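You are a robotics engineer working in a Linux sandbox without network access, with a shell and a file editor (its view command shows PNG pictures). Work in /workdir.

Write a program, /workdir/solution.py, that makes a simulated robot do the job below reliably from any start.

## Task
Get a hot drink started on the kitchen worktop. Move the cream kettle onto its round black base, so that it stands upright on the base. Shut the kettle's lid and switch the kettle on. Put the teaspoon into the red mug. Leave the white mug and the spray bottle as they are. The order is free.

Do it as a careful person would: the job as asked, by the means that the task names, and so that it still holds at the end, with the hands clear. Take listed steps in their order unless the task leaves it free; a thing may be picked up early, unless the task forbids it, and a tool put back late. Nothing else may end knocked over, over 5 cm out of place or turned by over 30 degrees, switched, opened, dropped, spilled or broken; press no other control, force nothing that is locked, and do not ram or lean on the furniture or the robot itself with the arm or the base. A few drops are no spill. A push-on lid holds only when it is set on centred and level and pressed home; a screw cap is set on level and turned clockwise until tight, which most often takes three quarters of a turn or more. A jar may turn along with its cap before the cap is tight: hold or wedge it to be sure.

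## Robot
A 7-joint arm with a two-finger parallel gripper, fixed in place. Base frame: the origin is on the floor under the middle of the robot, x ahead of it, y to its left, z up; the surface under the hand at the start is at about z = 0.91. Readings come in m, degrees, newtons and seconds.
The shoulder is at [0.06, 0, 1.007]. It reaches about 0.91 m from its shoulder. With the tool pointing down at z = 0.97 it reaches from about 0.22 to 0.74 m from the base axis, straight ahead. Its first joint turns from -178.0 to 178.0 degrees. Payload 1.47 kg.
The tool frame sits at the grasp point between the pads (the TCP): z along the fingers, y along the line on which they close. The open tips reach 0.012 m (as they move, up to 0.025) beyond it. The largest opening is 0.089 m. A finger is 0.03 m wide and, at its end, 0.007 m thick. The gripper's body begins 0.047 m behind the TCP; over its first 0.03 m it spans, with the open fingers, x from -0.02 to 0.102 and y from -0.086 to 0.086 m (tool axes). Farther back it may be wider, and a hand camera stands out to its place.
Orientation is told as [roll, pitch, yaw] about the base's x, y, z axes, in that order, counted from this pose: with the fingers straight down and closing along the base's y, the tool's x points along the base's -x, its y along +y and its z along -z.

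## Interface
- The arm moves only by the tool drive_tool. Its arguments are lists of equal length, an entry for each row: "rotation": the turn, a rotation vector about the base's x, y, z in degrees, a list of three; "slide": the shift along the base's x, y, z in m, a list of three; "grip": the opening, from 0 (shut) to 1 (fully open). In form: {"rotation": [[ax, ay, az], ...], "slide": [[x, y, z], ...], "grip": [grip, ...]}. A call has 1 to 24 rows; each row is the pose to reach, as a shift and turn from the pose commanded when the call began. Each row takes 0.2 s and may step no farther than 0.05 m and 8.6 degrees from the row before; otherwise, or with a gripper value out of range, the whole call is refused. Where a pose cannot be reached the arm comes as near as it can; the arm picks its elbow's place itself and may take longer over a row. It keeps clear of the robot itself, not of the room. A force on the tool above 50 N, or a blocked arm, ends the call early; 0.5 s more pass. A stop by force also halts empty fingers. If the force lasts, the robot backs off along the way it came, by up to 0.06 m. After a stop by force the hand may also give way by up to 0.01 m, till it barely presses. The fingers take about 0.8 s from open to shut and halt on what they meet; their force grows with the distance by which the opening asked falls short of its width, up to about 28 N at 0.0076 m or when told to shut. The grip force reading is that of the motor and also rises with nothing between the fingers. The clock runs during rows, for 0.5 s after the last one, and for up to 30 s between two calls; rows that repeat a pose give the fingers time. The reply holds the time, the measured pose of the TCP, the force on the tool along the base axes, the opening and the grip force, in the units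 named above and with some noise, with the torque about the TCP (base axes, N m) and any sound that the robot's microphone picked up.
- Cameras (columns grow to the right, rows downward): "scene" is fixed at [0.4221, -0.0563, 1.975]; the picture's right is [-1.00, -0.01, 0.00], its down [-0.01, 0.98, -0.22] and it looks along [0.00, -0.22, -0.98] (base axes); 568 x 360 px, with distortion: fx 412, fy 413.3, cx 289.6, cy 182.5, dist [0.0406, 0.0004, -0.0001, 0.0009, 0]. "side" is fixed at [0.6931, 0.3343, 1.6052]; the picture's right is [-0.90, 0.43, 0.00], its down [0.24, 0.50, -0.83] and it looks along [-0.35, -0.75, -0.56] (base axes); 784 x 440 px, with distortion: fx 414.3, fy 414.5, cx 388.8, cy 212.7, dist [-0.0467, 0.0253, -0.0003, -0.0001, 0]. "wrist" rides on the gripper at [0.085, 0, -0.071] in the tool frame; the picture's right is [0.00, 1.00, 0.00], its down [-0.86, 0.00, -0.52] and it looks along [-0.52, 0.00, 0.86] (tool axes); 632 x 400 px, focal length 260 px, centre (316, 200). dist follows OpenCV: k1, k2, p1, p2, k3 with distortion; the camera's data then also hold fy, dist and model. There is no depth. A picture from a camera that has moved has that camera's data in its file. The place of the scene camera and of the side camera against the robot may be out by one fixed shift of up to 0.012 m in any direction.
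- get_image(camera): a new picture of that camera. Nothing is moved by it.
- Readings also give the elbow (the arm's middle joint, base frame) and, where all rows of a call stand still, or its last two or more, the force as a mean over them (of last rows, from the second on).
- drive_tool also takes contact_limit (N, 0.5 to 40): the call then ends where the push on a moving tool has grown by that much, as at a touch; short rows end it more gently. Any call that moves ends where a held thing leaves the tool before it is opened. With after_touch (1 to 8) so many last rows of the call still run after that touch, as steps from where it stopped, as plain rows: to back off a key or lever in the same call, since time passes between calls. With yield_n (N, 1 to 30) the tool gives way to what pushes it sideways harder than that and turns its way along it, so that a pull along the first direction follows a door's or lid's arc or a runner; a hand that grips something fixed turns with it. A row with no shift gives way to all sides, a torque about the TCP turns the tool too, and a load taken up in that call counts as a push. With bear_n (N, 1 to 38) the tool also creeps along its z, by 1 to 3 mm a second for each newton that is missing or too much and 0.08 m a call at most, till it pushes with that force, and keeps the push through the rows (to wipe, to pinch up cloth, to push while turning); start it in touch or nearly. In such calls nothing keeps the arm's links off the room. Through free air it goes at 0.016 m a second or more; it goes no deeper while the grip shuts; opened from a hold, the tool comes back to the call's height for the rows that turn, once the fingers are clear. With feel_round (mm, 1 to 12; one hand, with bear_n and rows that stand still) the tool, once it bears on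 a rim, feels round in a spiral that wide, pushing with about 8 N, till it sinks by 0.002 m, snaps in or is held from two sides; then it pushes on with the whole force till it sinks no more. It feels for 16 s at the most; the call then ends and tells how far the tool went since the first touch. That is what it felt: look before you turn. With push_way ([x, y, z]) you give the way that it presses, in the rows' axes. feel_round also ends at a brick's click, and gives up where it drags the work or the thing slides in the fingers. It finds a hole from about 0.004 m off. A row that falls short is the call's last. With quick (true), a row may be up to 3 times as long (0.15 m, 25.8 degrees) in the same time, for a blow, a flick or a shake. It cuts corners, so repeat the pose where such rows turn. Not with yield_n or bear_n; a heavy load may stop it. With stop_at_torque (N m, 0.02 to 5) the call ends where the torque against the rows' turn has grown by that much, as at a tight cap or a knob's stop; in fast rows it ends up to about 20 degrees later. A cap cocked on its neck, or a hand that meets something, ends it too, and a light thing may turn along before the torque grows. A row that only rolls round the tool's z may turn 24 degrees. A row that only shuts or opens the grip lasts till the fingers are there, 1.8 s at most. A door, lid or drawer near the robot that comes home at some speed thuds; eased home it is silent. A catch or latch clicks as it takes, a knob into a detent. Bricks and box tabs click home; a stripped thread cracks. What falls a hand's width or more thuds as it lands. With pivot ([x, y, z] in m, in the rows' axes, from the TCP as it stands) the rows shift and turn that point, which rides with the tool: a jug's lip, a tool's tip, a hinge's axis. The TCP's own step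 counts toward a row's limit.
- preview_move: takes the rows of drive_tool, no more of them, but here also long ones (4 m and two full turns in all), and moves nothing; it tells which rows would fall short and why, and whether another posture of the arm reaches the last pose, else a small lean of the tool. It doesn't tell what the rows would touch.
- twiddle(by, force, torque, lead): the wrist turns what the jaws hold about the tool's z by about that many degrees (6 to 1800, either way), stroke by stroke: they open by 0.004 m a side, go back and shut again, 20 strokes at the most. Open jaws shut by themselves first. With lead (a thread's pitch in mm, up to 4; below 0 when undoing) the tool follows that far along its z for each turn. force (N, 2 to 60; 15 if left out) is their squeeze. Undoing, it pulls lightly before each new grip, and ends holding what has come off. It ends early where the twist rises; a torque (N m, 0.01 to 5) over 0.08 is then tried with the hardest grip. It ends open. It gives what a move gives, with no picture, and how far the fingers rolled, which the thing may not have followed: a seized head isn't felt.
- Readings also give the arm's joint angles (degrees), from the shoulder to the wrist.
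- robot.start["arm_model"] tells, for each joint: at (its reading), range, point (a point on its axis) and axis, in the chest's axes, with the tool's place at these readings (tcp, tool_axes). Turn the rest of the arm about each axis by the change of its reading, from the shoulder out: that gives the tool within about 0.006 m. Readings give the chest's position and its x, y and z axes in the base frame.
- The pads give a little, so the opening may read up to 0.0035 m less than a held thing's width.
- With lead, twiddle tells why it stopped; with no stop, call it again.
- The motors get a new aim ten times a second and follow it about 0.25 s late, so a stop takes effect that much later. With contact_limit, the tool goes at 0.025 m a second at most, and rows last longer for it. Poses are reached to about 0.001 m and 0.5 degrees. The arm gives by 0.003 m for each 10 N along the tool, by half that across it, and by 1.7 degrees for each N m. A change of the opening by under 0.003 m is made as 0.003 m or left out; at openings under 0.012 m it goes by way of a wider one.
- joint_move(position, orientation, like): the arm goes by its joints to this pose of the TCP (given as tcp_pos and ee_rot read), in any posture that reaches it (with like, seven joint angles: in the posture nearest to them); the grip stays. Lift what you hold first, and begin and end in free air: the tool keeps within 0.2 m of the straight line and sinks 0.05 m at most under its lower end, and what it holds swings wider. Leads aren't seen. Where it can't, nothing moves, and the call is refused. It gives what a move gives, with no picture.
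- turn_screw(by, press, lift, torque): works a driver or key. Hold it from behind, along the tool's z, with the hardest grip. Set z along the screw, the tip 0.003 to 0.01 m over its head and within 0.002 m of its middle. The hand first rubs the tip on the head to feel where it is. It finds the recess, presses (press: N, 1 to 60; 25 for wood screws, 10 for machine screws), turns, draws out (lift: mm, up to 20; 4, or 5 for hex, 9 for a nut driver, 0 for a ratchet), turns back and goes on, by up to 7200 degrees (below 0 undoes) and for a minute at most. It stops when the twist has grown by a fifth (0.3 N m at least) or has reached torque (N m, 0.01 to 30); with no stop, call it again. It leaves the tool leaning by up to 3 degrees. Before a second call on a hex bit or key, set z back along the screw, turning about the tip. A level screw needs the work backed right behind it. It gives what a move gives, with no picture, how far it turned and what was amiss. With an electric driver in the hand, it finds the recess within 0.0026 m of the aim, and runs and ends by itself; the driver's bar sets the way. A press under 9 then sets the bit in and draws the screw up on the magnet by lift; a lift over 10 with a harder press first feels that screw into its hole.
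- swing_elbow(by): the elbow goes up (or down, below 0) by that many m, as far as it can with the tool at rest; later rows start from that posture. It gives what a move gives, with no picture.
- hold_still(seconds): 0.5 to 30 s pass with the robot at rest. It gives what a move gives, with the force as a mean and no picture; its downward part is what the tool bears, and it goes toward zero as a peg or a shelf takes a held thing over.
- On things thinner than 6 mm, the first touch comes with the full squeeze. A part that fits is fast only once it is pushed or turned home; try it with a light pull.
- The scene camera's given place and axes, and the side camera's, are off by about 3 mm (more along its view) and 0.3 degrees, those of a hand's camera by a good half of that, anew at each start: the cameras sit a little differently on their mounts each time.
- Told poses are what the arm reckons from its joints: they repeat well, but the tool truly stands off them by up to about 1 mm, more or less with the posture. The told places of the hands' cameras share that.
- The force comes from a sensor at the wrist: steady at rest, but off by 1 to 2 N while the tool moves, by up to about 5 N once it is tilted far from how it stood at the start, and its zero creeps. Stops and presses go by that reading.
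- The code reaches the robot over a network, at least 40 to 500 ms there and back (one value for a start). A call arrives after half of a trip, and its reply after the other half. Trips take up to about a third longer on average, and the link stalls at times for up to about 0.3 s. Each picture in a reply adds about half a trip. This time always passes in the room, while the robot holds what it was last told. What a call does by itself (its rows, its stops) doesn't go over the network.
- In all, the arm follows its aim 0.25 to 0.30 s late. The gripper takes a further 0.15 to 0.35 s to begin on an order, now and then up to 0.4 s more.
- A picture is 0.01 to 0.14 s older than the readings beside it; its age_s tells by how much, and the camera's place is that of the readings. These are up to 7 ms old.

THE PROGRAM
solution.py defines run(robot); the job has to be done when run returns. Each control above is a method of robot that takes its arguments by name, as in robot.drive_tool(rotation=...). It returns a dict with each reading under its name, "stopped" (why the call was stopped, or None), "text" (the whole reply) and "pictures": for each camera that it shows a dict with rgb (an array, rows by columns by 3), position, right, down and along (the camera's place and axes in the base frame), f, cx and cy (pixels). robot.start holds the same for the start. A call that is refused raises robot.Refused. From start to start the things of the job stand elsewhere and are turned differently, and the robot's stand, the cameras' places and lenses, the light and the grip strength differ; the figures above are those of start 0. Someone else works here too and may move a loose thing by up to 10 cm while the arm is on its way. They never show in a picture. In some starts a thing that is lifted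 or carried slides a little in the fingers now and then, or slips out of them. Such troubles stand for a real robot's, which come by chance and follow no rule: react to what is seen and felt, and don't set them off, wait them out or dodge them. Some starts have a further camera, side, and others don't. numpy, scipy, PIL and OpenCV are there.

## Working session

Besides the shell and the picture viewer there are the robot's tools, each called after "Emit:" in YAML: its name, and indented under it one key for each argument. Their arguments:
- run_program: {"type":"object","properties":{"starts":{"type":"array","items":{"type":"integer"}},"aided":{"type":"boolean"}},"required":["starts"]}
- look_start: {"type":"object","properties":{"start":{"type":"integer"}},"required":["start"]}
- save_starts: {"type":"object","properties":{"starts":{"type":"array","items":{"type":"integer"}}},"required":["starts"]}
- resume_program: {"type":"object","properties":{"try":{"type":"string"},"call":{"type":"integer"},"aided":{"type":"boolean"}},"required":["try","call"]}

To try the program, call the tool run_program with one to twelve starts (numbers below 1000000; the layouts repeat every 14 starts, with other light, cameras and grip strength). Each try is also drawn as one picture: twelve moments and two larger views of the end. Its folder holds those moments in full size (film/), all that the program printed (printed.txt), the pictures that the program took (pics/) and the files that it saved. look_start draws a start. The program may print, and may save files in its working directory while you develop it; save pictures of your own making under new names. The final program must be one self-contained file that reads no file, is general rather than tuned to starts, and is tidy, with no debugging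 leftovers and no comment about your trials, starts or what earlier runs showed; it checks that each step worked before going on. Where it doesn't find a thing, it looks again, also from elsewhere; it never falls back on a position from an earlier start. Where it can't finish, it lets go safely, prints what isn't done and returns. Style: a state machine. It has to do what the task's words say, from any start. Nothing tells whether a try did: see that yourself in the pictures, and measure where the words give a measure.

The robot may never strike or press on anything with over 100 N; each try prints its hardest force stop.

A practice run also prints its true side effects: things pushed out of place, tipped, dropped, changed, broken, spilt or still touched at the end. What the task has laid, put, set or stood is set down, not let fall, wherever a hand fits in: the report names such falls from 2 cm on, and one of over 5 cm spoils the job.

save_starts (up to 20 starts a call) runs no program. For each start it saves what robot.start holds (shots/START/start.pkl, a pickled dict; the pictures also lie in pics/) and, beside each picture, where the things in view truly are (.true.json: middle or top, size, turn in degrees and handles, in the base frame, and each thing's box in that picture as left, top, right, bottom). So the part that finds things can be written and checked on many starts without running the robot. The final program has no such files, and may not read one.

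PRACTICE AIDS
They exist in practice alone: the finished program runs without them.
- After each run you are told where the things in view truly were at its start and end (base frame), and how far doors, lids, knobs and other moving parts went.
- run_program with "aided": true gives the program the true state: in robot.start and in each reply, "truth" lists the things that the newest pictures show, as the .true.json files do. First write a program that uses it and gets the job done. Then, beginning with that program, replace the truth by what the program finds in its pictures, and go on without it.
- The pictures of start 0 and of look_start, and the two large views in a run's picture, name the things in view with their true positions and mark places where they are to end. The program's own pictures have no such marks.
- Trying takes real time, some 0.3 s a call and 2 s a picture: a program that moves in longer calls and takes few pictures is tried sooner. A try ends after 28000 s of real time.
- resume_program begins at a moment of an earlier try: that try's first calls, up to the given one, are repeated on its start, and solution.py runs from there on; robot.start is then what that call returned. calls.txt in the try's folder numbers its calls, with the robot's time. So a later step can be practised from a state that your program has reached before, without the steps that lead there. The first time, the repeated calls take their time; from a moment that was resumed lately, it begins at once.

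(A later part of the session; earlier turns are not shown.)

```bash
cd /workdir && cat p2_moves.py
```

```text
# ---------------------------------------------------------------- the kitchen and the moves in it

class Kitchen:
    """What is believed about the room and the things in it."""

    def __init__(self):
        self.room = None
        self.places = {}
        self.lid, self.switch = LID_OPEN, 0.0
        self.spoon_in_mug = False

    def with_kettle(self, frame):
        other = copy.copy(self)
        other.places = {**self.places, "kettle": frame}
        return other

    def obstacles(self, without=(), **changes):
        places = {**self.places, **changes}
        lid = places.pop("lid", self.lid)
        things = Obstacles(self.room)
        for name, frame in places.items():
            if name in without:
                continue
            if name == "kettle":
                things.add_kettle(frame, lid)
            elif name == "base":
                things.add_tube(name, frame, BASE_RADIUS, 0, BASE_RIM)
            elif name == "spoon":
                things.add_balls(name, frame, SPOON_BALLS)
            elif name == "bottle":
                things.add_tube(name, frame, 0.05, 0, 0.19)
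                things.add_tube(name, frame, 0.065, 0.19, 0.275)
            else:
                things.add_tube(name, frame, MUG_RADIUS + 0.001, 0, MUG_HEIGHT, inner=MUG_RADIUS - 0.005)
                things.add_balls(name, frame, beads(0.009, *MUG_HANDLE[1:4], gap=0.03))
        return things


def shifted(frame, shift):
    return pose(shift) @ frame


def backed(frame, distance):
    return frame @ pose(-distance * Z)


def leaning(tilts, sides, rolls):
    """Tool axes that lean from straight down, with the hand to the given sides."""
    for tilt, side, roll in itertools.product(tilts, sides, rolls):
        z = -heading(side) * sind(tilt) - Z * cosd(tilt)
        yield tilt, pointing(z, -heading(side) * cosd(tilt) + Z * sind(tilt)) @ turned(Z, roll)[:3, :3]


BAR_OPENING, ARM_OPENING, BAR_WIDTH, LIFT = 0.056, 0.046, 0.027, 0.04


def kettle_picks(kitchen):
    """Take the handle's bar from the side, with one finger through the loop, and lift."""
    kettle, options = kitchen.places["kettle"], []
    for side, pitch, roll in itertools.product((-90, 90), (48, 42, 54, 36, 20), (0, 180)):
        _, axes = next(leaning([90 - pitch], [side], [roll]))
        # The steeper the bar crosses the pads, the better they bear the kettle's weight.
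        grip = backed(pose((BAR_X, 0, ARM_Z - 0.033 / cosd(pitch) - 0.004 * (pitch > 40)), axes), 0.005 * (pitch > 40))
        hold = kettle @ grip
        cost = abs(pitch - 48) / 8 + roll / 360
        options.append(Option([backed(hold, 0.08), backed(hold, 0.05), hold, shifted(hold, LIFT * Z)], cost,
                              balls_at(np.linalg.inv(grip), KETTLE_BALLS), grip))
    things = kitchen.obstacles()
    return options, [Leg(things, BAR_OPENING), Leg(things, BAR_OPENING, near=("kettle", "handle", "lid")),
                     Leg(things, BAR_OPENING, near=("kettle", "handle", "lid")), carrying_kettle(kitchen)]


def carrying_kettle(kitchen):
    return Leg(kitchen.obstacles(["kettle"]), BAR_WIDTH, laden=True, rests=("top", "base"))


def kettle_carries(kitchen, tool, grip, goal, turns, bows):
    """Carry the lifted kettle over the goal, turning it on the way, set it down and draw back."""
    kettle, options = tool @ np.linalg.inv(grip), []
    way = goal[:3, 3] + (LIFT - BASE_FLOOR) * Z - kettle[:3, 3]
    for turn, (bow, early) in itertools.product(turns, bows):
        poses = [tool]
        for part, turned_part in ((1 / 3, early), (2 / 3, 1 / 3 + early), (1, 1)):
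            place = kettle[:3, 3] + way * part - (part < 1) * bow * kitchen.room[:3, 0]
            poses.append(standing(*place[:2], yaw_of(kettle) + turn * turned_part, TOP + LIFT) @ grip)
        end = standing(*goal[:2, 3], yaw_of(kettle) + turn, goal[2, 3])
        poses += [end @ grip, backed(end @ grip, 0.07)]
        options.append(Option(poses, abs(turn) / 120 + 4 * abs(bow) + abs(early - 1 / 3),
                              balls_at(np.linalg.inv(grip), KETTLE_BALLS), end))
    laden = carrying_kettle(kitchen)
    return options, [laden] * 5 + [Leg(laden.obstacles, BAR_OPENING)]


def kettle_turns(kitchen, turn, pull):
    """Pinch the top of the handle, turn the kettle where it stands and pull it from the wall."""
    kettle, options = kitchen.places["kettle"], []
    for (tilt, axes), way in itertools.product(leaning((10, 30, 45, 60), range(-120, 121, 20), [0]), (-1, 1)):
        grip = pose(np.array([0.098, 0, ARM_Z]) - 0.012 * axes[:, 2], pointing(axes[:, 2], way * X))
        holds = [shifted(kettle @ turned(Z, turn * part), -pull * part * kitchen.room[:3, 0]) @ grip
                 for part in np.linspace(0, 1, 7)]
        options.append(Option([backed(holds[0], 0.07)] + holds + [backed(holds[-1], 0.06)], tilt / 90 + abs(axes[0, 2]),
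                              balls_at(np.linalg.inv(grip), KETTLE_BALLS), grip))
    things = kitchen.obstacles()
    sliding = Leg(kitchen.obstacles(["kettle"]), BAR_WIDTH, laden=True, rests=("top",))
    return options, [Leg(things, ARM_OPENING), Leg(things, ARM_OPENING, near=("kettle", "handle", "lid"))] \
        + [sliding] * 6 + [Leg(sliding.obstacles, ARM_OPENING)]


def lid_nudges(kitchen):
    """Push the open lid from behind with the shut fingers till it tips over."""
    kettle, options = kitchen.places["kettle"], []
    for tilt, axes in leaning((20, 45, 70), range(-90, 91, 30), range(0, 360, 90)):
        tip = pose(-0.012 * axes[:, 2], axes)
        poses = [kettle @ shifted(tip, point) for point in ((0.125, 0, 0.325), (0.112, 0, 0.3), (0.025, 0, 0.293))]
        options.append(Option(poses + [backed(shifted(poses[-1], 0.01 * Z), 0.03)], abs(axes[0, 1]) / 4))
    before, after = kitchen.obstacles(), kitchen.obstacles(lid=0.0)
    return options, [Leg(before, 0), Leg(before, 0, near=("lid",)), Leg(after, 0), Leg(after, 0)]


def pressing(kitchen, point, depth, tilts, sides, touch):
    """Press straight down on a point of the kettle with the shut fingers."""
    kettle, options = kitchen.places["kettle"], []
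    for tilt, axes in leaning(tilts, sides, range(0, 360, 90)):
        contact = kettle @ pose(point - lowest_tip(axes), axes)
        above = shifted(contact, 0.012 * Z)
        options.append(Option([backed(above, 0.05), above, shifted(contact, -depth * Z)], abs(tilt - tilts[0]) / 30))
    things = kitchen.obstacles()
    close = Leg(things, 0, touch=(touch,), near=("kettle", "base", "top"))
    return options, [Leg(things, 0), close, close]


def lid_presses(kitchen):
    return pressing(kitchen, at(lid_frame(0), KNOB), 0.001, (20, 35, 50, 62), range(0, 360, 30), "lid")


def switch_presses(kitchen):
    sides = SWITCH_SIDE + np.arange(-90, 91, 22.5)
    return pressing(kitchen, at(switch_frame(0), PADDLE), 0.012, (30, 15, 45, 60), sides, "switch")


SPOON_OPENING, SPOON_PINCH = 0.03, -0.036


def spoon_picks(kitchen):
    """Pinch the spoon's handle with the finger tips on the worktop, and lift."""
    spoon, options = kitchen.places["spoon"], []
    for (tilt, axes), skew, bank in itertools.product(leaning((15, 5, 27), [180], (0, 180)), (0, -20, 20, -40, 40), (0, -9, 9)):
        axes = turned(X, bank)[:3, :3] @ axes
        grip = pose(-lowest_tip(axes), axes)
        hold = spoon @ pose(SPOON_PINCH * X) @ turned(Z, skew) @ grip
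        grip = shifted(grip, SPOON_PINCH * X)
        options.append(Option([shifted(hold, 0.07 * Z), shifted(hold, 0.015 * Z), hold, shifted(hold, 0.05 * Z)],
                              abs(tilt - 15) / 20 + abs(skew) / 20 + abs(bank) / 6, balls_at(np.linalg.inv(grip), SPOON_BALLS), grip))
    things = kitchen.obstacles(["spoon"])
    low = Leg(things, SPOON_OPENING, touch=("top",))
    return options, [Leg(things, SPOON_OPENING), low, low, Leg(things, 0.004, touch=("top",), laden=True, rests=("top",))]


def spoon_drops(kitchen, grip):
    """Lower the spoon into the red mug, bowl first, till it all but stands on the floor."""
    mug, options = kitchen.places["red mug"], []
    for side, lean in itertools.product(range(0, 360, 15), (22, 12, 2)):
        axes = (turned(Z, side) @ turned(Y, 90 - lean))[:3, :3]
        aside = 0.035 * sind(lean) * heading(side)
        spoon = pose(mug[:3, 3] + aside + (MUG_FLOOR + 0.003) * Z, axes) @ pose(-SPOON_TIP)
        hold = spoon @ grip
        options.append(Option([shifted(hold, 0.115 * Z - aside / 2), hold, backed(hold, 0.05)], abs(lean - 22) / 20,
                              balls_at(np.linalg.inv(grip), SPOON_BALLS), spoon))
    things = kitchen.obstacles(["spoon"])
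    return options, [Leg(things, 0.004, laden=True), Leg(things, 0.004, near=("red mug",), laden=True, rests=("top", "red mug")),
                     Leg(things, 0.016, near=("red mug",))]


WRIST_CAMERA = pose((0.085, 0, -0.071), pointing(np.array([-0.517, 0, 0.856]), Y))


def in_sight(cameras, points, things, skip):
    """Which points the wrist camera sees from each of these poses, past the open fingers."""
    rays = points - cameras[:, None, :3, 3]
    local = rays @ cameras[:, :3, :3]
    x, y = np.moveaxis(local[..., :2] / np.maximum(local[..., 2:], 1e-3), -1, 0)
    framed = (np.abs(x) < 1.1) & (y > -0.7) & (y < np.where(np.abs(x) < 0.3, 0.55, 0.12))
    along = points[:, None] - unit(rays)[:, :, None] * np.array([0.04, 0.08, 0.12, 0.17, 0.23])[:, None]
    along = np.concatenate([along, 0 * along[..., :1]], -1)
    return framed & (things.gap(along.reshape(-1, 5, 4), skip + FLAT).reshape(framed.shape) > 0)


def viewpoints(kitchen, random, points, distances, elevations, skip=(), unlike=()):
    """Poses from which the wrist camera sees many of the points, from a side not used yet."""
    count, middle, things = 500, points.mean(0), kitchen.obstacles()
    up, sides = random.uniform(*elevations, (count, 1)), heading(random.uniform(0, 360, count))
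    away = sides * cosd(up) + Z * sind(up)
    cameras = np.array([pose(middle + back * distance, pointing(-back, X)) @ turned(Z, roll) @ turned(X, -13)
                        for back, distance, roll in zip(away, random.uniform(*distances, count), random.uniform(0, 360, count))])
    seen = in_sight(cameras, points, things, skip)
    costs = 8 * (1 - seen.mean(1))
    for place in unlike:
        costs += 4 * np.maximum(0, 1 - np.linalg.norm(cameras[:, :3, 3] - place, axis=1) / 0.25)
    tools = cameras @ np.linalg.inv(WRIST_CAMERA)
    options = [Option([tools[k]], costs[k], note=seen[k]) for k in np.argsort(costs)[:250] if seen[k].any()]
    return options, [Leg(things, FULL_OPENING)]
```

```bash
cd /workdir && cat p4_job.py && cat dev_aided.py devtruth.py exp_spoon.py build.sh
```

```text
# ---------------------------------------------------------------- driving the robot

class Body:
    """The robot with its latest readings."""

    def __init__(self, robot):
        self.robot = robot
        self.arm = Arm(robot.start)
        self.planner = Planner(self.arm)
        self.opening = FULL_OPENING
        self.clicks = 0
        self.read(robot.start)
        self.aim = self.tool

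    def read(self, reply):
        axes = Rotation.from_euler("xyz", reply["ee_rot"], degrees=True).as_matrix() * (-1, 1, -1)
        self.tool, self.joints = pose(reply["tcp_pos"], axes), np.array(reply["joint angles"])
        self.width, self.force = reply["gripper_width"], np.array(reply["ft_force"])
        self.clicks += "click" in reply["text"]
        return reply["stopped"]

    def rows(self, poses, **settings):
        """Drive through these poses, a row each. Tells why the rows were stopped, if they were."""
        poses = np.array(poses)
        stopped = self.read(self.robot.drive_tool(
            rotation=np.degrees(turn_between(self.aim, poses)).tolist(), slide=(poses[:, :3, 3] - self.aim[:3, 3]).tolist(),
            grip=[self.opening / FULL_OPENING] * len(poses), **settings))
        if not stopped:
            self.aim = poses[-1]
        elif "line" in stopped:
            path = [self.aim, *poses]
            line = np.concatenate([[between(a, b, part) for part in np.linspace(0, 1, 11)] for a, b in zip(path, path[1:])])
            self.aim = line[np.argmin(np.linalg.norm(line[:, :3, 3] - self.tool[:3, 3], axis=1))]
        else:
            self.aim = self.tool
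        return stopped

    def grip(self, opening):
        if opening != self.opening:
            self.opening = opening
            self.rows([self.aim] * 3)

    def weigh(self):
        self.read(self.robot.hold_still(seconds=0.5))
        return -self.force[2]

    def glide(self, poses, step=0.03, **settings):
        """Go through the poses on straight lines, starting and ending gently."""
        path = [self.aim]
        for goal in poses:
            begin = path[-1]
            count = steps_needed(begin, goal, step / 20, min(7, 300 * step) / 20)
            path += [between(begin, goal, k / count) for k in range(1, count + 1)]
        for stretch in np.array_split(np.arange(1, len(path)), int(np.ceil(len(path) / 300))):
            part = np.linspace(0, 1, int(np.ceil(len(stretch) / 13)) + 1)[1:]
            eased = np.round((len(stretch) - 1) * part ** 2 * (3 - 2 * part)).astype(int)
            stopped = self.rows([path[k] for k in stretch[eased]], **settings)
            if stopped:
                raise Trouble(f"a move was {stopped}")

    def touch(self, depth, force, step=0.001):
        """Go down slowly till the push reaches the force. Tells whether it did."""
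        count = min(24, int(np.ceil(depth / step)))
        stopped = self.rows([shifted(self.aim, -depth * k / count * Z) for k in range(1, count + 1)], contact_limit=force)
        return bool(stopped)

    def follow(self, route):
        """Go through the postures by the joints, in stretches so short that the arm keeps to the plan."""
        for goal in route:
            count = int(np.ceil(np.abs(goal - self.joints).max() / 18))
            for posture in np.linspace(self.joints, goal, count + 1)[1:]:
                tool = self.arm.forward(posture[None])[1][0]
                angles = Rotation.from_matrix(tool[:3, :3] * (-1, 1, -1)).as_euler("xyz", degrees=True)
                try:
                    stopped = self.read(self.robot.joint_move(position=tool[:3, 3].tolist(), orientation=angles.tolist(),
                                                              like=posture.tolist()))
                    self.aim = self.tool if stopped else tool
                except self.robot.Refused:
                    stopped = self.glide([tool])
                if stopped:
                    raise Trouble(f"a move was stopped: {stopped}")
                planned, reached = self.arm.balls(np.array([posture, self.joints]))[0]
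                if np.linalg.norm(planned - reached, axis=1).max() > 0.06:
                    raise Trouble("the arm took another posture")


# ---------------------------------------------------------------- the job

class Job:
    """The state machine. Each state is a method that returns the next state, or None at the end."""

    TRIES = 4

    def __init__(self, robot):
        self.body, self.kitchen = Body(robot), Kitchen()
        self.planner = self.body.planner
        self.eyes = Eyes(self.body, self.kitchen)
        self.lid_latched = self.switched_on = False
        self.tries = dict.fromkeys(self.goals(), 0)
        self.held = self.way_back = None
        self.troubles = 0

    def run(self):
        state = self.find_room
        while state:
            print(state.__name__.replace("_", " "))
            try:
                state = state()
            except (Trouble, self.body.robot.Refused) as trouble:
                print(f"  trouble: {trouble}")
                self.troubles += 1
                state = self.recover if self.troubles < 14 else self.give_up

    # ------------------------------------------------------------ what is to be done

    def goals(self):
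        places = self.kitchen.places
        kettle, base = places.get("kettle"), places.get("base")
        seated = kettle is not None and base is not None and apart(kettle, base) < 0.007
        return {"shut the lid": self.lid_latched and self.kitchen.lid < 10,
                "stand the kettle on its base": seated,
                "put the teaspoon into the red mug": self.kitchen.spoon_in_mug,
                "switch the kettle on": self.switched_on and seated}

    def decide(self):
        steps = (self.tip_lid if self.kitchen.lid > 20 else self.press_lid, self.lift_kettle, self.take_spoon, self.press_switch)
        done = self.goals()
        waiting = [(self.tries[goal], k, goal) for k, goal in enumerate(done) if not done[goal] and self.tries[goal] < self.TRIES]
        ready = [entry for entry in waiting if entry[1] < 3]
        if not ready and all(list(done.values())[:2]):
            ready = waiting
        if not ready:
            return self.finish
        _, k, goal = min(ready)
        self.tries[goal] += 1
        return steps[k]

    # ------------------------------------------------------------ shared parts of the states

    def travel(self, plans, leg, load=None, accept=None):
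        """Go to the beginning of the best plan to which there is a free way."""
        verdicts, searches = {}, 0
        for plan in plans:
            key = plan.poses.tobytes()
            if accept and not verdicts.get(key, True):
                continue
            verdicts[key] = verdicts.get(key) or not accept or accept(plan)
            if verdicts[key]:
                route = self.planner.route(self.body.joints, plan.first, leg, load)
                if route:
                    self.body.follow(route)
                    return plan
                searches += 1
            if searches > 10 or len(verdicts) > 40:
                break
        raise Trouble("no free way for the arm")

    def reach(self, moves, focus, accept=None):
        """Go to where a move begins, look again, and plan the move anew from there."""
        body = self.body
        for _ in range(4):
            options, legs = moves()
            if not self.held:
                body.grip(legs[0].opening)
            load = options[0].load if legs[0].laden else None
            self.travel(self.planner.plans(options, legs, body.joints), legs[0], load, accept)
            self.eyes.look(focus)
            options, legs = moves()
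            near = [option._replace(poses=[body.tool] + option.poses) for option in options
                    if steps_needed(body.tool, option.poses[0], 0.04, 14) == 1]
            for plan in self.planner.plans(near, legs[:1] + legs, body.joints, body.joints)[:4]:
                if not accept or accept(plan):
                    self.way_back = [body.tool]
                    return plan
        raise Trouble(f"the {focus} keeps being elsewhere")

    def view(self, points, distances, elevations, skip=(), unlike=()):
        """Bring the wrist camera to where it sees the points. Tells which it sees."""
        self.body.grip(FULL_OPENING)
        options, legs = viewpoints(self.kitchen, self.planner.random, points, distances, elevations, skip, unlike)
        return self.travel(self.planner.plans(options, legs, self.body.joints), legs[0]).note

    def draw_back(self, poses):
        self.body.glide(poses, 0.02)
        self.way_back = None

    def press(self, plan, travel, forces):
        """Press ever harder, from just above, till it clicks."""
        body, clicks = self.body, self.body.clicks
        near = shifted(plan.poses[2], -0.007 * Z)
        body.glide(plan.poses[1:3], 0.02, contact_limit=10)
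        for force in forces:
            body.glide([near], 0.005, contact_limit=10)
            body.touch(0.008 + travel + force / 2500, force)
            body.glide([plan.poses[2]], 0.005)
            if body.clicks > clicks:
                break
        self.draw_back([plan.poses[1]])
        return body.clicks > clicks

    # ------------------------------------------------------------ the states

    def find_room(self):
        self.eyes.find_room()
        return self.survey

    def survey(self):
        kitchen, places = self.kitchen, []
        for middle in (0.22, 0.58):
            spots = [(x, middle + y, z) for x in (0.03, 0.2, 0.37, 0.54) for y in (-0.2, 0, 0.2) for z in (0.01, 0.03 + 0.3 * x)]
            self.view(at(kitchen.room, spots), (0.46, 0.6), (50, 85), tuple(kitchen.places) + ("handle", "lid"), places)
            places.append((self.body.tool @ WRIST_CAMERA)[:3, 3])
            self.eyes.look(None)
        return self.decide

    def tip_lid(self):
        plan = self.reach(lambda: lid_nudges(self.kitchen), "kettle")
        self.body.glide(plan.poses[1:3], 0.02, contact_limit=6)
        self.body.glide(plan.poses[3:4], 0.006, contact_limit=6)
        self.draw_back(plan.poses[4:])
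        self.eyes.look("kettle")
        if self.kitchen.lid > 20:
            raise Trouble("the lid stayed open")
        return self.press_lid

    def press_lid(self):
        plan = self.reach(lambda: lid_presses(self.kitchen), "kettle")
        self.lid_latched = self.press(plan, 0.004, (12, 24, 36))
        if not self.lid_latched:
            raise Trouble("the lid did not click")
        return self.decide

    def carries(self, kitchen, tool, joints, grip):
        """The best way to carry the kettle onto its base after which its switch can be reached."""
        seat = shifted(kitchen.places["base"], BASE_FLOOR * Z)
        options, legs = kettle_carries(kitchen, tool, grip, seat, range(-165, 166, 15), ((0, 1 / 3), (0.07, 1 / 3), (0.07, 0.05)))
        for plan in self.planner.plans(options, legs, joints, joints)[:25]:
            presses = self.planner.plans(*switch_presses(kitchen.with_kettle(plan.note)), plan.last)
            if len(presses) > 25:
                return plan
        return None

    def best_picks(self, kitchen):
        """The picks of the kettle that lead on to its base."""
        picks, found = self.planner.plans(*kettle_picks(kitchen), self.body.joints), []
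        for pick in picks[:60:2]:
            carry = self.carries(kitchen, pick.poses[-1], pick.last, pick.note)
            if carry:
                return True
        return False

    def lift_kettle(self):
        body, kitchen = self.body, self.kitchen
        if not self.best_picks(kitchen):
            return self.turn_kettle
        plan = self.reach(lambda: kettle_picks(kitchen), "kettle", lambda p: self.carries(kitchen, p.poses[-1], p.last, p.note))
        body.glide(plan.poses[1:4], 0.02, contact_limit=6)
        empty = body.weigh()
        body.grip(0)
        if not 0.018 < body.width < 0.036:
            raise Trouble("the fingers missed the handle")
        self.held, self.grip, self.taken = "kettle", plan.note, plan
        body.glide([plan.poses[4]], 0.008)
        if body.weigh() - empty < 0.4 * KETTLE_WEIGHT:
            raise Trouble("the kettle did not come up")
        body.glide([plan.poses[4]], 0.008)
        return self.carry_kettle

    def carry_kettle(self):
        body, kitchen = self.body, self.kitchen
        for _ in range(4):
            self.eyes.look("base", ("kettle", body.tool @ np.linalg.inv(self.grip)))
            plan = self.carries(kitchen, body.tool, body.joints, self.grip)
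            if not plan:
                break
            if apart(body.tool @ np.linalg.inv(self.grip), kitchen.places["base"]) < 0.01:
                return self.set_kettle_down
            body.glide(plan.poses[1:4], 0.02)
        raise Trouble("no way to carry the kettle to its base")

    def set_kettle_down(self):
        body, kitchen = self.body, self.kitchen
        seat = standing(*kitchen.places["base"][:2, 3], yaw_of(body.tool @ np.linalg.inv(self.grip)), TOP + BASE_FLOOR)
        body.glide([shifted(seat @ self.grip, 0.012 * Z)], 0.008)
        if not body.touch(0.024, 7):
            raise Trouble("the kettle met no base")
        body.grip(BAR_OPENING)
        self.held, kitchen.places["kettle"] = None, seat
        self.draw_back([backed(body.tool, 0.07)])
        return self.inspect_kettle

    def inspect_kettle(self):
        kettle = self.kitchen.places["kettle"]
        self.view(at(kettle, [(0, 0, 0.2), (0.125, 0, 0.1)] + list(0.09 * heading(np.arange(0, 360, 60)))), (0.32, 0.42), (30, 55),
                  ("kettle", "handle", "lid"))
        self.eyes.look("kettle")
        return self.decide

    def turn_kettle(self):
        body, kitchen = self.body, self.kitchen
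        for turn, pull in itertools.product((45, -45, 70, -70, 100, -100), (0,)):
            after = kitchen.with_kettle(shifted(kitchen.places["kettle"] @ turned(Z, turn), -pull * kitchen.room[:3, 0]))
            if self.planner.plans(*kettle_turns(kitchen, turn, pull), body.joints) and self.best_picks(after):
                break
        else:
            raise Trouble("the kettle's handle is out of reach")
        plan = self.reach(lambda: kettle_turns(kitchen, turn, pull), "kettle")
        body.glide(plan.poses[1:3], 0.02, contact_limit=6)
        body.grip(0)
        if not 0.016 < body.width < 0.036:
            raise Trouble("the fingers missed the handle")
        body.glide(plan.poses[3:9], 0.01)
        body.grip(ARM_OPENING)
        kitchen.places["kettle"] = after.places["kettle"]
        self.draw_back(plan.poses[9:])
        return self.inspect_kettle

    def take_spoon(self):
        body, kitchen, verdicts = self.body, self.kitchen, {}

        def leads_on(plan):
            key = plan.note.tobytes()
            if key not in verdicts:
                verdicts[key] = len(self.planner.plans(*spoon_drops(kitchen, plan.note), plan.last)) > 5
            return verdicts[key]
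        plan = self.reach(lambda: spoon_picks(kitchen), "spoon", leads_on)
        body.glide(plan.poses[1:3], 0.02, contact_limit=6)
        body.glide([shifted(plan.poses[3], 0.005 * Z)], 0.005, contact_limit=6)
        body.touch(0.01, 3, 0.0007)
        body.grip(0)
        if body.width < 0.001:
            raise Trouble("the fingers missed the spoon")
        self.held, self.grip, self.taken = "spoon", plan.note, plan
        body.glide([plan.poses[4]], 0.01)
        return self.put_spoon

    def put_spoon(self):
        body, kitchen = self.body, self.kitchen
        plan = self.reach(lambda: spoon_drops(kitchen, self.grip), "red mug")
        body.glide(plan.poses[1:3], 0.01, contact_limit=5)
        body.grip(0.016)
        self.held, kitchen.spoon_in_mug = None, True
        del kitchen.places["spoon"]
        self.draw_back(plan.poses[3:])
        return self.decide

    def press_switch(self):
        plan = self.reach(lambda: switch_presses(self.kitchen), "kettle")
        self.switched_on = self.press(plan, 0.011, (10, 18, 28))
        if not self.switched_on:
            raise Trouble("the switch did not click")
        return self.inspect_kettle

    def recover(self):
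        return None

    def give_up(self):
        return None

    def finish(self):
        for goal, done in self.goals().items():
            if not done:
                print(f"not done: {goal}")


def run(robot):
    Job(robot).run()
import sys; sys.path.insert(0,'/workdir')
import main, devtruth
def run(robot):
    main.Eyes=devtruth.TruthEyes
    main.run(devtruth.Tap(robot))
# dev only: truth handling, logging
import pickle, numpy as np, cv2, time
import main as M
from main import *
KF={i:(-45,0.28,-0.35) for i in range(14)}
KF.update({0:(-45,.28,-.40),1:(-45,.28,-.30),2:(0,.28,-.35),4:(0,.28,-.35),6:(0,.28,-.40),5:(-45,.33,-.40),9:(-45,.28,-.30),10:(-45,.28,-.40),11:(-90,.28,-.05),12:(-45,.28,-.25),13:(-45,.28,-.30)})
def true_room(start):
    best=None
    for i in range(14):
        s=pickle.load(open(f'/workdir/shots/{i}/start.pkl','rb'));d=np.linalg.norm(np.subtract(s['tcp_pos'],start['tcp_pos']))+np.linalg.norm(s['pictures']['scene']['position']-start['pictures']['scene']['position'])
        if best is None or d<best[0]: best=(d,i)
    a,u0,v0=KF[best[1]];return turned(Z,a)@pose((u0,v0,TOP)),best
def decode(T,room,old=None):
    """truth list -> dict of frames"""
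    out={};white=(old or {}).get('white mug',room@standing(0.2,0.52,-50,0)@pose((-0.019,0,0)))
    for t in T:
        n=t['name']
        if n=='kettle':
            c=np.array(t['centre'])-0.0316*heading(t['yaw']);out['kettle']=standing(c[0],c[1],t['yaw'],t['foot_top_z'][0]);out['ktilt']=t['tilt']
        elif n=='kettle base' and 'centre' in t: out['base']=standing(*t['centre'][:2])
        elif n=='kettle lid': out['lid']=t['now']
        elif n=='kettle switch': out['switch']=t['now']
        elif n=='teaspoon': out['spoon']=standing(*t['centre'][:2],t['yaw']);out['spoonz']=(t['foot_top_z'],t['tilt'])
        elif n=='mug':
            f=standing(*(np.array(t['centre'])-0.019*heading(t['yaw']))[:2],t['yaw'])
            out['white mug' if abs(wrap(t['yaw']-yaw_of(white)))<3 and apart(f,white)<0.12 else 'red mug']=f
        elif n=='spray bottle': out['bottle']=standing(*t['centre'][:2],t['yaw'])
    return out
class Tap:
    """wraps the robot: logs calls"""
    def __init__(s,r,verbose=True): s.r=r;s.start=r.start;s.Refused=r.Refused;s.n=0;s.last=r.start;s.truth=r.start.get('truth');s.v=verbose
    def __getattr__(s,name):
        f=getattr(s.r,name)
        def call(**k):
            s.n+=1
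            try: o=f(**k)
            except s.r.Refused as e: print('   #%d %s REFUSED %s'%(s.n,name,e),k.get('like'),s.last['joint angles']);raise
            if 'truth' in o: s.truth=o['truth']
            if name!='get_image':
                s.last=o
                if s.v and not (name=='joint_move' and not o['stopped'] and np.abs(np.subtract(o['joint angles'],k['like'])).max()<8):
                    ex=''
                    if s.truth:
                        for t in s.truth:
                            if t['name']=='kettle': ex+=' K%s/%s/%s'%(np.round(np.array(t['centre'])[:2]-0.0316*heading(t['yaw'])[:2],3).tolist(),t['foot_top_z'][0],t['tilt'])
                            if t['name'] in('kettle lid','kettle switch'): ex+=' %s%.0f'%(t['name'][7],t['now'])
                            if t['name']=='teaspoon' and t['tilt']: ex+=' S%s/%s'%(t['foot_top_z'],t['tilt'])
                    print('   #%d %s%s t%.0f p%s F%s w%.4f %s %s%s'%(s.n,name[:5],len(k.get('grip',[])) or '',o['time_s'],np.round(o['tcp_pos'],3).tolist(),np.round(o['ft_force']).astype(int).tolist(),o['gripper_width'],o['stopped'] or '',' '.join(l for l in o['text'].split('\n') if 'heard' in l),ex if name=='drive_tool' else (' dq%.1f'%np.abs(np.subtract(o['joint angles'],k['like'])).max() if 'like' in k else '')))
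            return o
        return call
count=[0]
def dump(label,pics,body,truth,extra=None):
    P={}
    for n,p in pics.items():
        p=dict(p);p['rgb']=cv2.imencode('.png',p['rgb'][...,::-1])[1];P[n]=p
    pickle.dump(dict(label=label,pictures=P,joints=body.joints,width=body.width,tool=body.tool,truth=truth,extra=extra),open('look%02d.pkl'%count[0],'wb'));count[0]+=1
class TruthEyes:
    def __init__(s,body,kitchen): s.body,s.k=body,kitchen;s.r=body.robot
    def take(s,T):
        d=decode(T,s.k.room,s.k.places);s.k.lid=d.pop('lid',s.k.lid);s.k.switch=d.pop('switch',s.k.switch);d.pop('ktilt',0);d.pop('spoonz',0)
        if s.k.spoon_in_mug: d.pop('spoon',0)
        for n,f in d.items():
            if n in s.k.places and apart(f,s.k.places[n])>0.01: print('   MOVED',n,round(apart(f,s.k.places[n]),3))
        s.k.places.update(d)
    def find_room(s):
        s.k.room,b=true_room(s.r.start);print('layout',b)
        s.k.places={'bottle':s.k.room@standing(.48,.6,-90,0),'white mug':s.k.room@standing(0.2,0.52,-50,0)@pose((-0.019,0,0))};s.take(s.r.start['truth'])
        dump('start',s.r.start['pictures'],s.body,s.r.start['truth'],dict(room=s.k.room,start={k:v for k,v in s.r.start.items() if k!='pictures'}))
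    def look(s,focus,held=None):
        pics={};T=[]
        for c in s.r.start['pictures']:
            o=s.r.get_image(camera=c);pics.update(o['pictures']);T+=[t for t in o['truth'] if t not in T]
        s.take(T);dump(focus,pics,s.body,T,dict(held=held))
import sys; sys.path.insert(0,'/workdir')
import main, devtruth, pickle
from main import *
def run(robot):
    tap=devtruth.Tap(robot,False);b=Body(tap);K=Kitchen();K.room=turned(Z,-45)@pose((.28,-.40,TOP));K.lid=0;P=b.planner;b.opening=.03
    def sp(): return [t for t in tap.truth if t['name']=='teaspoon'][0]
    def rep(tag,s0):
        t=sp();c=at(np.linalg.inv(s0),t['centre'])*1000
        return '%s w%.1f F%.1f z%.1f c(%.0f %.0f) foot%.0f/%.0f tilt%d yaw%+d'%(tag,b.width*1000,b.force[2],(b.tool[2,3]+lowest_tip(b.tool[:3,:3])[2]-TOP)*1000,c[0],c[1],*((np.array(t['foot_top_z'])-TOP)*1000),t['tilt'],wrap(t['yaw']-yaw_of(s0)))
    for tilt,along,op,extra in PARAMS:
        s0=devtruth.decode(tap.truth,K.room)['spoon']
        _,axes=next(leaning([tilt],[180],[ROLL]));hold=s0@pose(along*X-lowest_tip(axes),axes)
        r=[]
        try:
            b.grip(op);b.glide([shifted(hold,.04*Z)]);b.glide([shifted(hold,.006*Z)],.01);b.touch(.012,3,.0007);r+=[rep('touch',s0)]
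            if extra: b.rows([shifted(b.aim,extra*Z)])
            b.grip(0);r+=[rep('shut',s0)];a=b.aim
            b.glide([shifted(a,.015*Z)],.005);r+=[rep('up',s0)];b.glide([shifted(a,.04*Z)],.01);b.weigh();r+=[rep('high',s0)];b.glide([shifted(a,.001*Z)],.01)
        except Trouble as e: r+=['TROUBLE '+str(e)[:60]]
        b.grip(op);b.glide([shifted(hold,.04*Z)])
        print('tilt',tilt,'along',along,'op',op,'extra',extra,'\n    '+'\n    '.join(r))
ROLL=180
PARAMS=[(15,-.036,.03,0),(5,-.036,.03,0),(5,-.02,.03,0),(15,-.02,.03,0),(15,-.005,.03,0),(27,-.02,.03,0),(0,-.01,.03,0),(15,-.05,.03,0),(15,-.036,.02,0)]
cd /workdir; cat p1_core.py p2_moves.py $(ls p3_vision.py p4_job.py 2>/dev/null) > main.py
```

```bash
cd /workdir && sed -i 's/^ROLL=180/ROLL=0/' exp_spoon.py && bash build.sh && cp exp_spoon.py solution.py && sed -n 75,90p runs/013_start0/calls.txt && cat last.sh
```

```text
75 100.2 s joint_move
76 101.5 s joint_move
77 103.5 s joint_move
78 103.5 s get_image
79 103.7 s get_image
80 103.8 s get_image
81 106.9 s drive_tool
82 108.3 s drive_tool
83 110.8 s drive_tool
84 113.7 s drive_tool
85 115.4 s drive_tool
d=$(ls -d runs/* | tail -1); cat $d/printed.txt | cut -c1-260; rm -f v/a.png; python3 mont.py v/a.png ${1:-3} ${2:-560} $(ls $d/pics/*.png | grep -v '/000_') 2>/dev/null
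```

Emit:
resume_program:
  try: "013_start0"
  call: 80
  aided: true

```text
start 0: the program ran to its end; ended at 255 s after 91 calls; force stops 0; side effects: kettle base was pushed out of place; kettle was dropped, not set down; kettle was let fall 5 cm into its place; picture: runs/016_start0/film.png
truly, at the start (base frame, m): kettle middle [0.495, -0.493, 1.008], turned 148.0 degrees; kettle base top [0.298, -0.63, 0.927], turned -66.0 degrees; kettle lid middle [0.476, -0.482, 1.166], turned to 81.9 degrees (shut 0.0, open 82.0); kettle switch middle [0.526, -0.398, 0.932], turned to -0.0 degrees (shut 0.0, open 14.0); teaspoon middle [0.376, -0.107, 0.917], turned -165.0 degrees; mug middle [0.596, -0.154, 0.957], turned -46.0 degrees; tea bag middle [0.284, -0.241, 0.915]; mug middle [0.424, -0.254, 0.957], turned -95.0 degrees
truly, at the end (base frame, m): kettle middle [0.287, -0.419, 1.008], turned 119.0 degrees; kettle base top [0.162, -0.763, 0.912], turned -53.0 degrees; kettle lid middle [0.3, -0.443, 1.109], turned to -0.0 degrees (shut 0.0, open 82.0); kettle switch middle [0.361, -0.351, 0.932], turned to 0.0 degrees (shut 0.0, open 14.0); teaspoon middle [0.377, -0.105, 0.917], turned -169.0 degrees; mug middle [0.596, -0.154, 0.957], turned -46.0 degrees; mug middle [0.424, -0.254, 0.957], turned -95.0 degrees; tea bag middle [0.284, -0.241, 0.915]; top drawer middle [0.317, -0.428, 0.787], slid to 0.0 (shut 0.0, open 0.475); spray bottle middle [0.679, -0.396, 1.045], turned -135.0 degrees; spray bottle trigger middle [0.705, -0.37, 1.135], turned to -0.0 degrees (shut 0.0, open 20.0)
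truly, parts that move: kettle lid turns from 0 (shut) to 82 (open) degrees: 81.9 at the start, -0 to 81.9 on the way, -0 at the end; kettle switch turns from 0 (shut) to 14 (open) degrees: -0 at the start, -0 to -0 on the way, 0 at the end; top drawer slides from 0 (shut) to 475 (open) mm: 0 at the start, 0 to 0 on the way, 0 at the end; spray bottle trigger turns from 0 (shut) to 20 (open) degrees: -0 at the start, -0 to -0 on the way, -0 at the end; second drawer slides from 0 (shut) to 475 (open) mm: 0 at the start, 0 to 0 on the way, 0 at the end
tilt 15 along -0.036 op 0.03 extra 0 
    touch w29.9 F0.4 z0.3 c(0 0) foot0/14 tilt0 yaw+0
    shut w8.2 F0.5 z0.4 c(0 1) foot0/14 tilt1 yaw+0
    up w8.2 F-0.3 z15.1 c(-1 1) foot15/29 tilt1 yaw+0
    high w8.2 F-0.3 z40.0 c(0 1) foot40/54 tilt1 yaw+0
tilt 5 along -0.036 op 0.03 extra 0 
    touch w29.9 F1.0 z-0.1 c(0 0) foot0/14 tilt0 yaw+0
    shut w8.2 F0.8 z0.1 c(0 0) foot0/14 tilt0 yaw-1
    up w8.2 F0.0 z15.5 c(0 0) foot15/29 tilt0 yaw-1
    high w8.2 F-0.1 z40.1 c(0 0) foot40/54 tilt0 yaw-1
tilt 5 along -0.02 op 0.03 extra 0 
    touch w29.6 F1.1 z0.0 c(-0 -0) foot-4/19 tilt18 yaw+0
    shut w7.1 F0.8 z0.1 c(0 1) foot-3/17 tilt11 yaw+1
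    up w7.1 F-0.1 z15.1 c(-0 -0) foot12/32 tilt11 yaw+1
    high w7.1 F0.0 z40.0 c(-0 -0) foot37/57 tilt10 yaw+1
tilt 15 along -0.02 op 0.03 extra 0 
    touch w29.9 F0.7 z0.1 c(0 0) foot-1/15 tilt5 yaw+0
    shut w7.1 F0.8 z0.4 c(0 1) foot-1/15 tilt4 yaw+0
    up w7.1 F-0.3 z15.4 c(0 0) foot14/30 tilt4 yaw+0
    high w7.1 F-0.2 z39.6 c(0 0) foot38/55 tilt3 yaw+0
tilt 15 along -0.005 op 0.03 extra 0 
    touch w29.9 F0.7 z0.2 c(0 0) foot-1/15 tilt3 yaw+0
    shut w6.5 F0.5 z0.4 c(0 1) foot0/15 tilt2 yaw+0
    up w6.5 F-0.3 z15.1 c(0 0) foot14/30 tilt2 yaw+0
    high w6.5 F-0.5 z39.9 c(0 0) foot39/54 tilt2 yaw+0
tilt 27 along -0.02 op 0.03 extra 0 
    touch w29.9 F0.3 z0.1 c(0 0) foot0/14 tilt0 yaw+0
    shut w7.1 F0.3 z0.3 c(0 0) foot0/14 tilt1 yaw-1
    up w7.1 F-0.5 z14.7 c(0 0) foot14/29 tilt1 yaw-1
    high w7.1 F-0.4 z39.7 c(0 0) foot39/54 tilt1 yaw-1
tilt 0 along -0.01 op 0.03 extra 0 
    touch w29.9 F0.7 z0.2 c(0 0) foot-4/19 tilt18 yaw+0
    shut w7.1 F0.7 z0.4 c(0 1) foot-3/18 tilt12 yaw+1
    up w7.1 F-0.1 z15.3 c(0 1) foot12/33 tilt12 yaw+1
    high w7.1 F-0.1 z39.9 c(-1 0) foot36/58 tilt11 yaw+1
tilt 15 along -0.05 op 0.03 extra 0 
    touch w29.9 F0.6 z0.4 c(-0 0) foot-4/19 tilt18 yaw+0
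    shut w2.4 F9.4 z5.3 c(-2 2) foot-10/31 tilt75 yaw+7
    up w2.4 F-0.4 z14.5 c(2 2) foot-1/39 tilt85 yaw+8
    high w2.4 F-0.6 z39.7 c(1 2) foot24/64 tilt86 yaw+8
tilt 15 along -0.036 op 0.02 extra 0 
    touch w20.1 F0.2 z0.4 c(0 0) foot-3/18 tilt13 yaw+0
    shut w8.2 F-0.3 z0.3 c(0 0) foot-4/18 tilt13 yaw-2
    up w8.2 F-0.6 z15.6 c(0 0) foot-6/38 tilt18 yaw-2
    high w8.2 F-0.6 z40.7 c(0 0) foot19/63 tilt19 yaw-2
```

View /workdir/runs/016_start0/film.png

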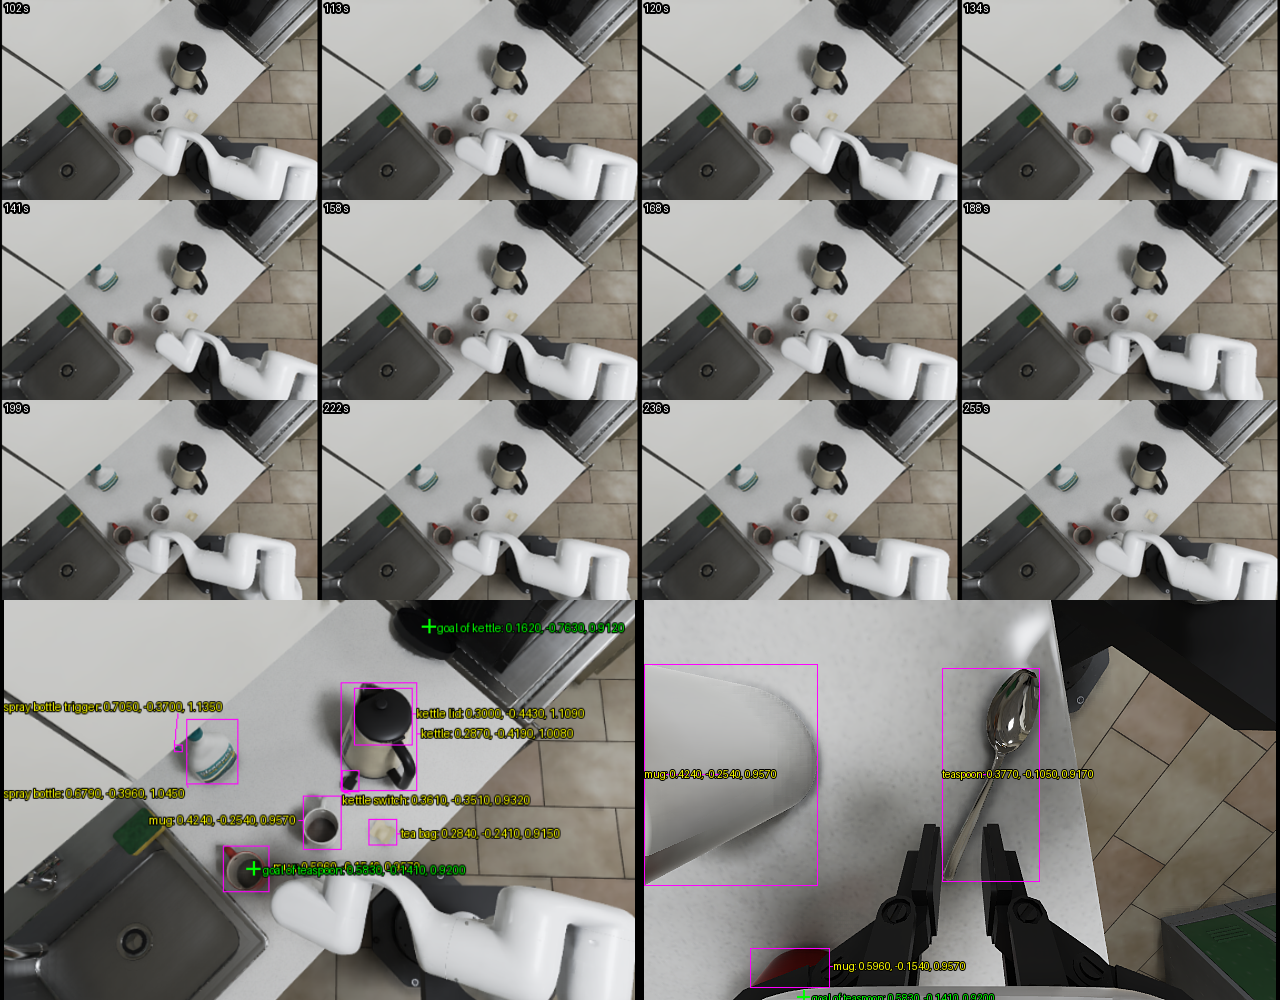

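```bash
cd /workdir && ls runs/016_start0 runs/015_start0; cat runs/015_start0/printed.txt | head -20; tail -32 runs/013_start0/printed.txt | cut -c1-220; head -100 runs/016_start0/calls.txt | paste - - - - | head -30
```

```text
runs/015_start0:
calls.txt
film
film.png
pics
printed.txt
solution.py

runs/016_start0:
calls.txt
film
film.png
pics
printed.txt
solution.py
tilt 15 along -0.036 op 0.03 extra 0 
    touch w29.9 F0.2 z51.0 c(0 0) foot0/14 tilt0 yaw+0
    shut w0.0 F0.2 z51.0 c(0 0) foot0/14 tilt0 yaw+0
    up w0.0 F0.0 z66.2 c(0 0) foot0/14 tilt0 yaw+0
    high w0.0 F0.1 z90.5 c(0 0) foot0/14 tilt0 yaw+0
tilt 5 along -0.036 op 0.03 extra 0 
    touch w29.9 F0.4 z60.8 c(0 0) foot0/14 tilt0 yaw+0
    shut w0.0 F0.4 z60.9 c(0 0) foot0/14 tilt0 yaw+0
    up w0.0 F0.4 z75.7 c(0 0) foot0/14 tilt0 yaw+0
    high w0.0 F0.2 z101.3 c(0 0) foot0/14 tilt0 yaw+0
tilt 5 along -0.02 op 0.03 extra 0 
    touch w29.9 F0.5 z61.0 c(0 0) foot0/14 tilt0 yaw+0
    shut w0.0 F0.5 z61.0 c(0 0) foot0/14 tilt0 yaw+0
    up w0.0 F0.3 z76.1 c(0 0) foot0/14 tilt0 yaw+0
    high w0.0 F0.4 z101.4 c(0 0) foot0/14 tilt0 yaw+0
tilt 15 along -0.02 op 0.03 extra 0 
    touch w29.9 F0.2 z61.6 c(0 0) foot0/14 tilt0 yaw+0
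    shut w0.0 F0.3 z61.6 c(0 0) foot0/14 tilt0 yaw+0
    up w0.0 F0.1 z76.6 c(0 0) foot0/14 tilt0 yaw+0
    high w0.0 F0.1 z101.6 c(0 0) foot0/14 tilt0 yaw+0
   #40 drive4 t48 p[0.528, -0.508, 1.164] F[4, -5, 4] w0.0000   K[0.521, -0.509]/0.91/0 l-0 s0
   #41 drive5 t49 p[0.509, -0.475, 1.201] F[1, -3, -2] w0.0000   K[0.521, -0.509]/0.91/0 l-0 s0
decide
lift kettle
   #42 drive3 t52 p[0.51, -0.476, 1.202] F[1, -3, -2] w0.0561   K[0.521, -0.509]/0.91/0 l-0 s0
   #51 drive7 t64 p[0.415, -0.442, 1.056] F[0, -4, -2] w0.0561   K[0.521, -0.509]/0.91/0 l-0 s0
   #52 hold_ t66 p[0.415, -0.442, 1.057] F[0, -4, -2] w0.0561  
   #53 drive3 t67 p[0.414, -0.441, 1.056] F[-1, -1, -2] w0.0255   K[0.517, -0.506]/0.909/0 l-0 s0
   #54 drive8 t70 p[0.416, -0.443, 1.096] F[0, -4, -16] w0.0272   K[0.524, -0.497]/0.944/5 l-0 s-0
   #55 hold_ t72 p[0.415, -0.443, 1.096] F[0, -4, -16] w0.0272  
   #56 drive1 t72 p[0.414, -0.442, 1.096] F[0, -4, -16] w0.0275   K[0.522, -0.494]/0.941/5 l-0 s0
carry kettle
   MOVED kettle 0.015
   #60 drive20 t79 p[0.193, -0.564, 1.096] F[0, -4, -16] w0.0279   K[0.297, -0.619]/0.932/7 l-0 s-0
   MOVED kettle 0.258
set kettle down
   #64 drive3 t81 p[0.192, -0.564, 1.085] F[0, -4, -16] w0.0279   K[0.296, -0.619]/0.922/6 l-0 s0
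   #65 drive24 t86 p[0.192, -0.564, 1.072] F[1, -4, -12] w0.0255 stopped in row 19: the force on the tool changed by as much as was asked; the commanded pose now lies on the row's line, as far along as the tool got  K[0.
   #66 drive3 t89 p[0.191, -0.562, 1.068] F[0, -4, -2] w0.0561   K[0.297, -0.625]/0.926/0 l-0 s0
   #67 drive6 t90 p[0.215, -0.502, 1.092] F[0, -4, -2] w0.0561   K[0.297, -0.625]/0.926/0 l-0 s0
inspect kettle
   #68 drive3 t93 p[0.215, -0.502, 1.092] F[0, -4, -2] w0.0887   K[0.297, -0.625]/0.926/0 l-0 s0
decide
take spoon
   #74 drive3 t98 p[0.348, -0.414, 1.146] F[0, -3, -2] w0.0299   K[0.297, -0.625]/0.926/0 l-0 s0
   #81 drive5 t107 p[0.403, -0.1, 0.953] F[-1, 0, 0] w0.0299   K[0.297, -0.625]/0.926/0 l-0 s0
   #82 drive4 t108 p[0.403, -0.1, 0.942] F[-1, 0, 0] w0.0299   K[0.297, -0.625]/0.926/0 l-0 s0
   #83 drive15 t111 p[0.403, -0.1, 0.938] F[-1, 0, 0] w0.0299 stopped in row 10: the force on the tool changed by as much as was asked; the commanded pose now lies on the row's line, as far along as the tool got  K[0.297
   #84 drive3 t114 p[0.403, -0.099, 0.938] F[-1, -1, 2] w0.0082   K[0.297, -0.625]/0.926/0 l-0 s0
   #85 drive8 t115 p[0.402, -0.1, 0.982] F[-1, 0, 0] w0.0000 stopped in row 7: the held thing left the tool; the commanded pose is now the measured one  K[0.297, -0.625]/0.926/0 l-0 s0
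  trouble: a move was stopped: stopped in row 7: the held thing left the tool; the commanded pose is now the measured one
recover
1 1.4 s joint_move	2 2.6 s joint_move	3 2.6 s get_image	4 2.7 s get_image
5 2.8 s get_image	6 4.3 s joint_move	7 5.5 s joint_move	8 6.6 s joint_move
9 6.7 s get_image	10 6.8 s get_image	11 6.9 s get_image	12 9.8 s drive_tool
13 12.4 s joint_move	14 13.5 s joint_move	15 14.6 s joint_move	16 15.7 s joint_move
17 16.9 s joint_move	18 18.0 s joint_move	19 18.0 s get_image	20 18.1 s get_image
21 18.2 s get_image	22 20.1 s drive_tool	23 25.7 s drive_tool	24 26.9 s drive_tool
25 27.0 s get_image	26 27.1 s get_image	27 27.2 s get_image	28 28.7 s joint_move
29 30.0 s joint_move	30 31.1 s joint_move	31 31.1 s get_image	32 31.2 s get_image
33 31.4 s get_image	34 34.1 s drive_tool	35 35.3 s drive_tool	36 39.0 s drive_tool
37 40.2 s drive_tool	38 41.2 s drive_tool	39 46.2 s drive_tool	40 47.6 s drive_tool
41 49.2 s drive_tool	42 51.9 s drive_tool	43 54.7 s joint_move	44 55.8 s joint_move
45 57.0 s joint_move	46 58.3 s joint_move	47 59.4 s joint_move	48 59.5 s get_image
49 59.6 s get_image	50 59.7 s get_image	51 64.4 s drive_tool	52 65.5 s hold_still
53 67.3 s drive_tool	54 70.4 s drive_tool	55 71.5 s hold_still	56 72.3 s drive_tool
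57 72.4 s get_image	58 72.5 s get_image	59 72.6 s get_image	60 78.8 s drive_tool
61 78.9 s get_image	62 79.0 s get_image	63 79.1 s get_image	64 81.1 s drive_tool
65 85.5 s drive_tool	66 88.7 s drive_tool	67 90.5 s drive_tool	68 92.6 s drive_tool
69 94.0 s joint_move	70 95.1 s joint_move	71 95.2 s get_image	72 95.3 s get_image
73 95.4 s get_image	74 97.5 s drive_tool	75 100.2 s joint_move	76 101.5 s joint_move
77 103.5 s joint_move	78 103.5 s get_image	79 103.7 s get_image	80 101.8 s get_image
81 102.9 s drive_tool	82 104.7 s drive_tool	83 107.5 s drive_tool	84 109.3 s drive_tool
85 110.9 s drive_tool	86 112.4 s drive_tool	87 113.4 s hold_still	88 115.5 s drive_tool
89 117.3 s drive_tool	90 118.3 s drive_tool	91 119.5 s drive_tool	92 121.4 s drive_tool
93 124.4 s drive_tool	94 126.3 s drive_tool	95 127.9 s drive_tool	96 129.3 s drive_tool
97 130.4 s hold_still	98 132.4 s drive_tool	99 134.2 s drive_tool	100 135.4 s drive_tool
```

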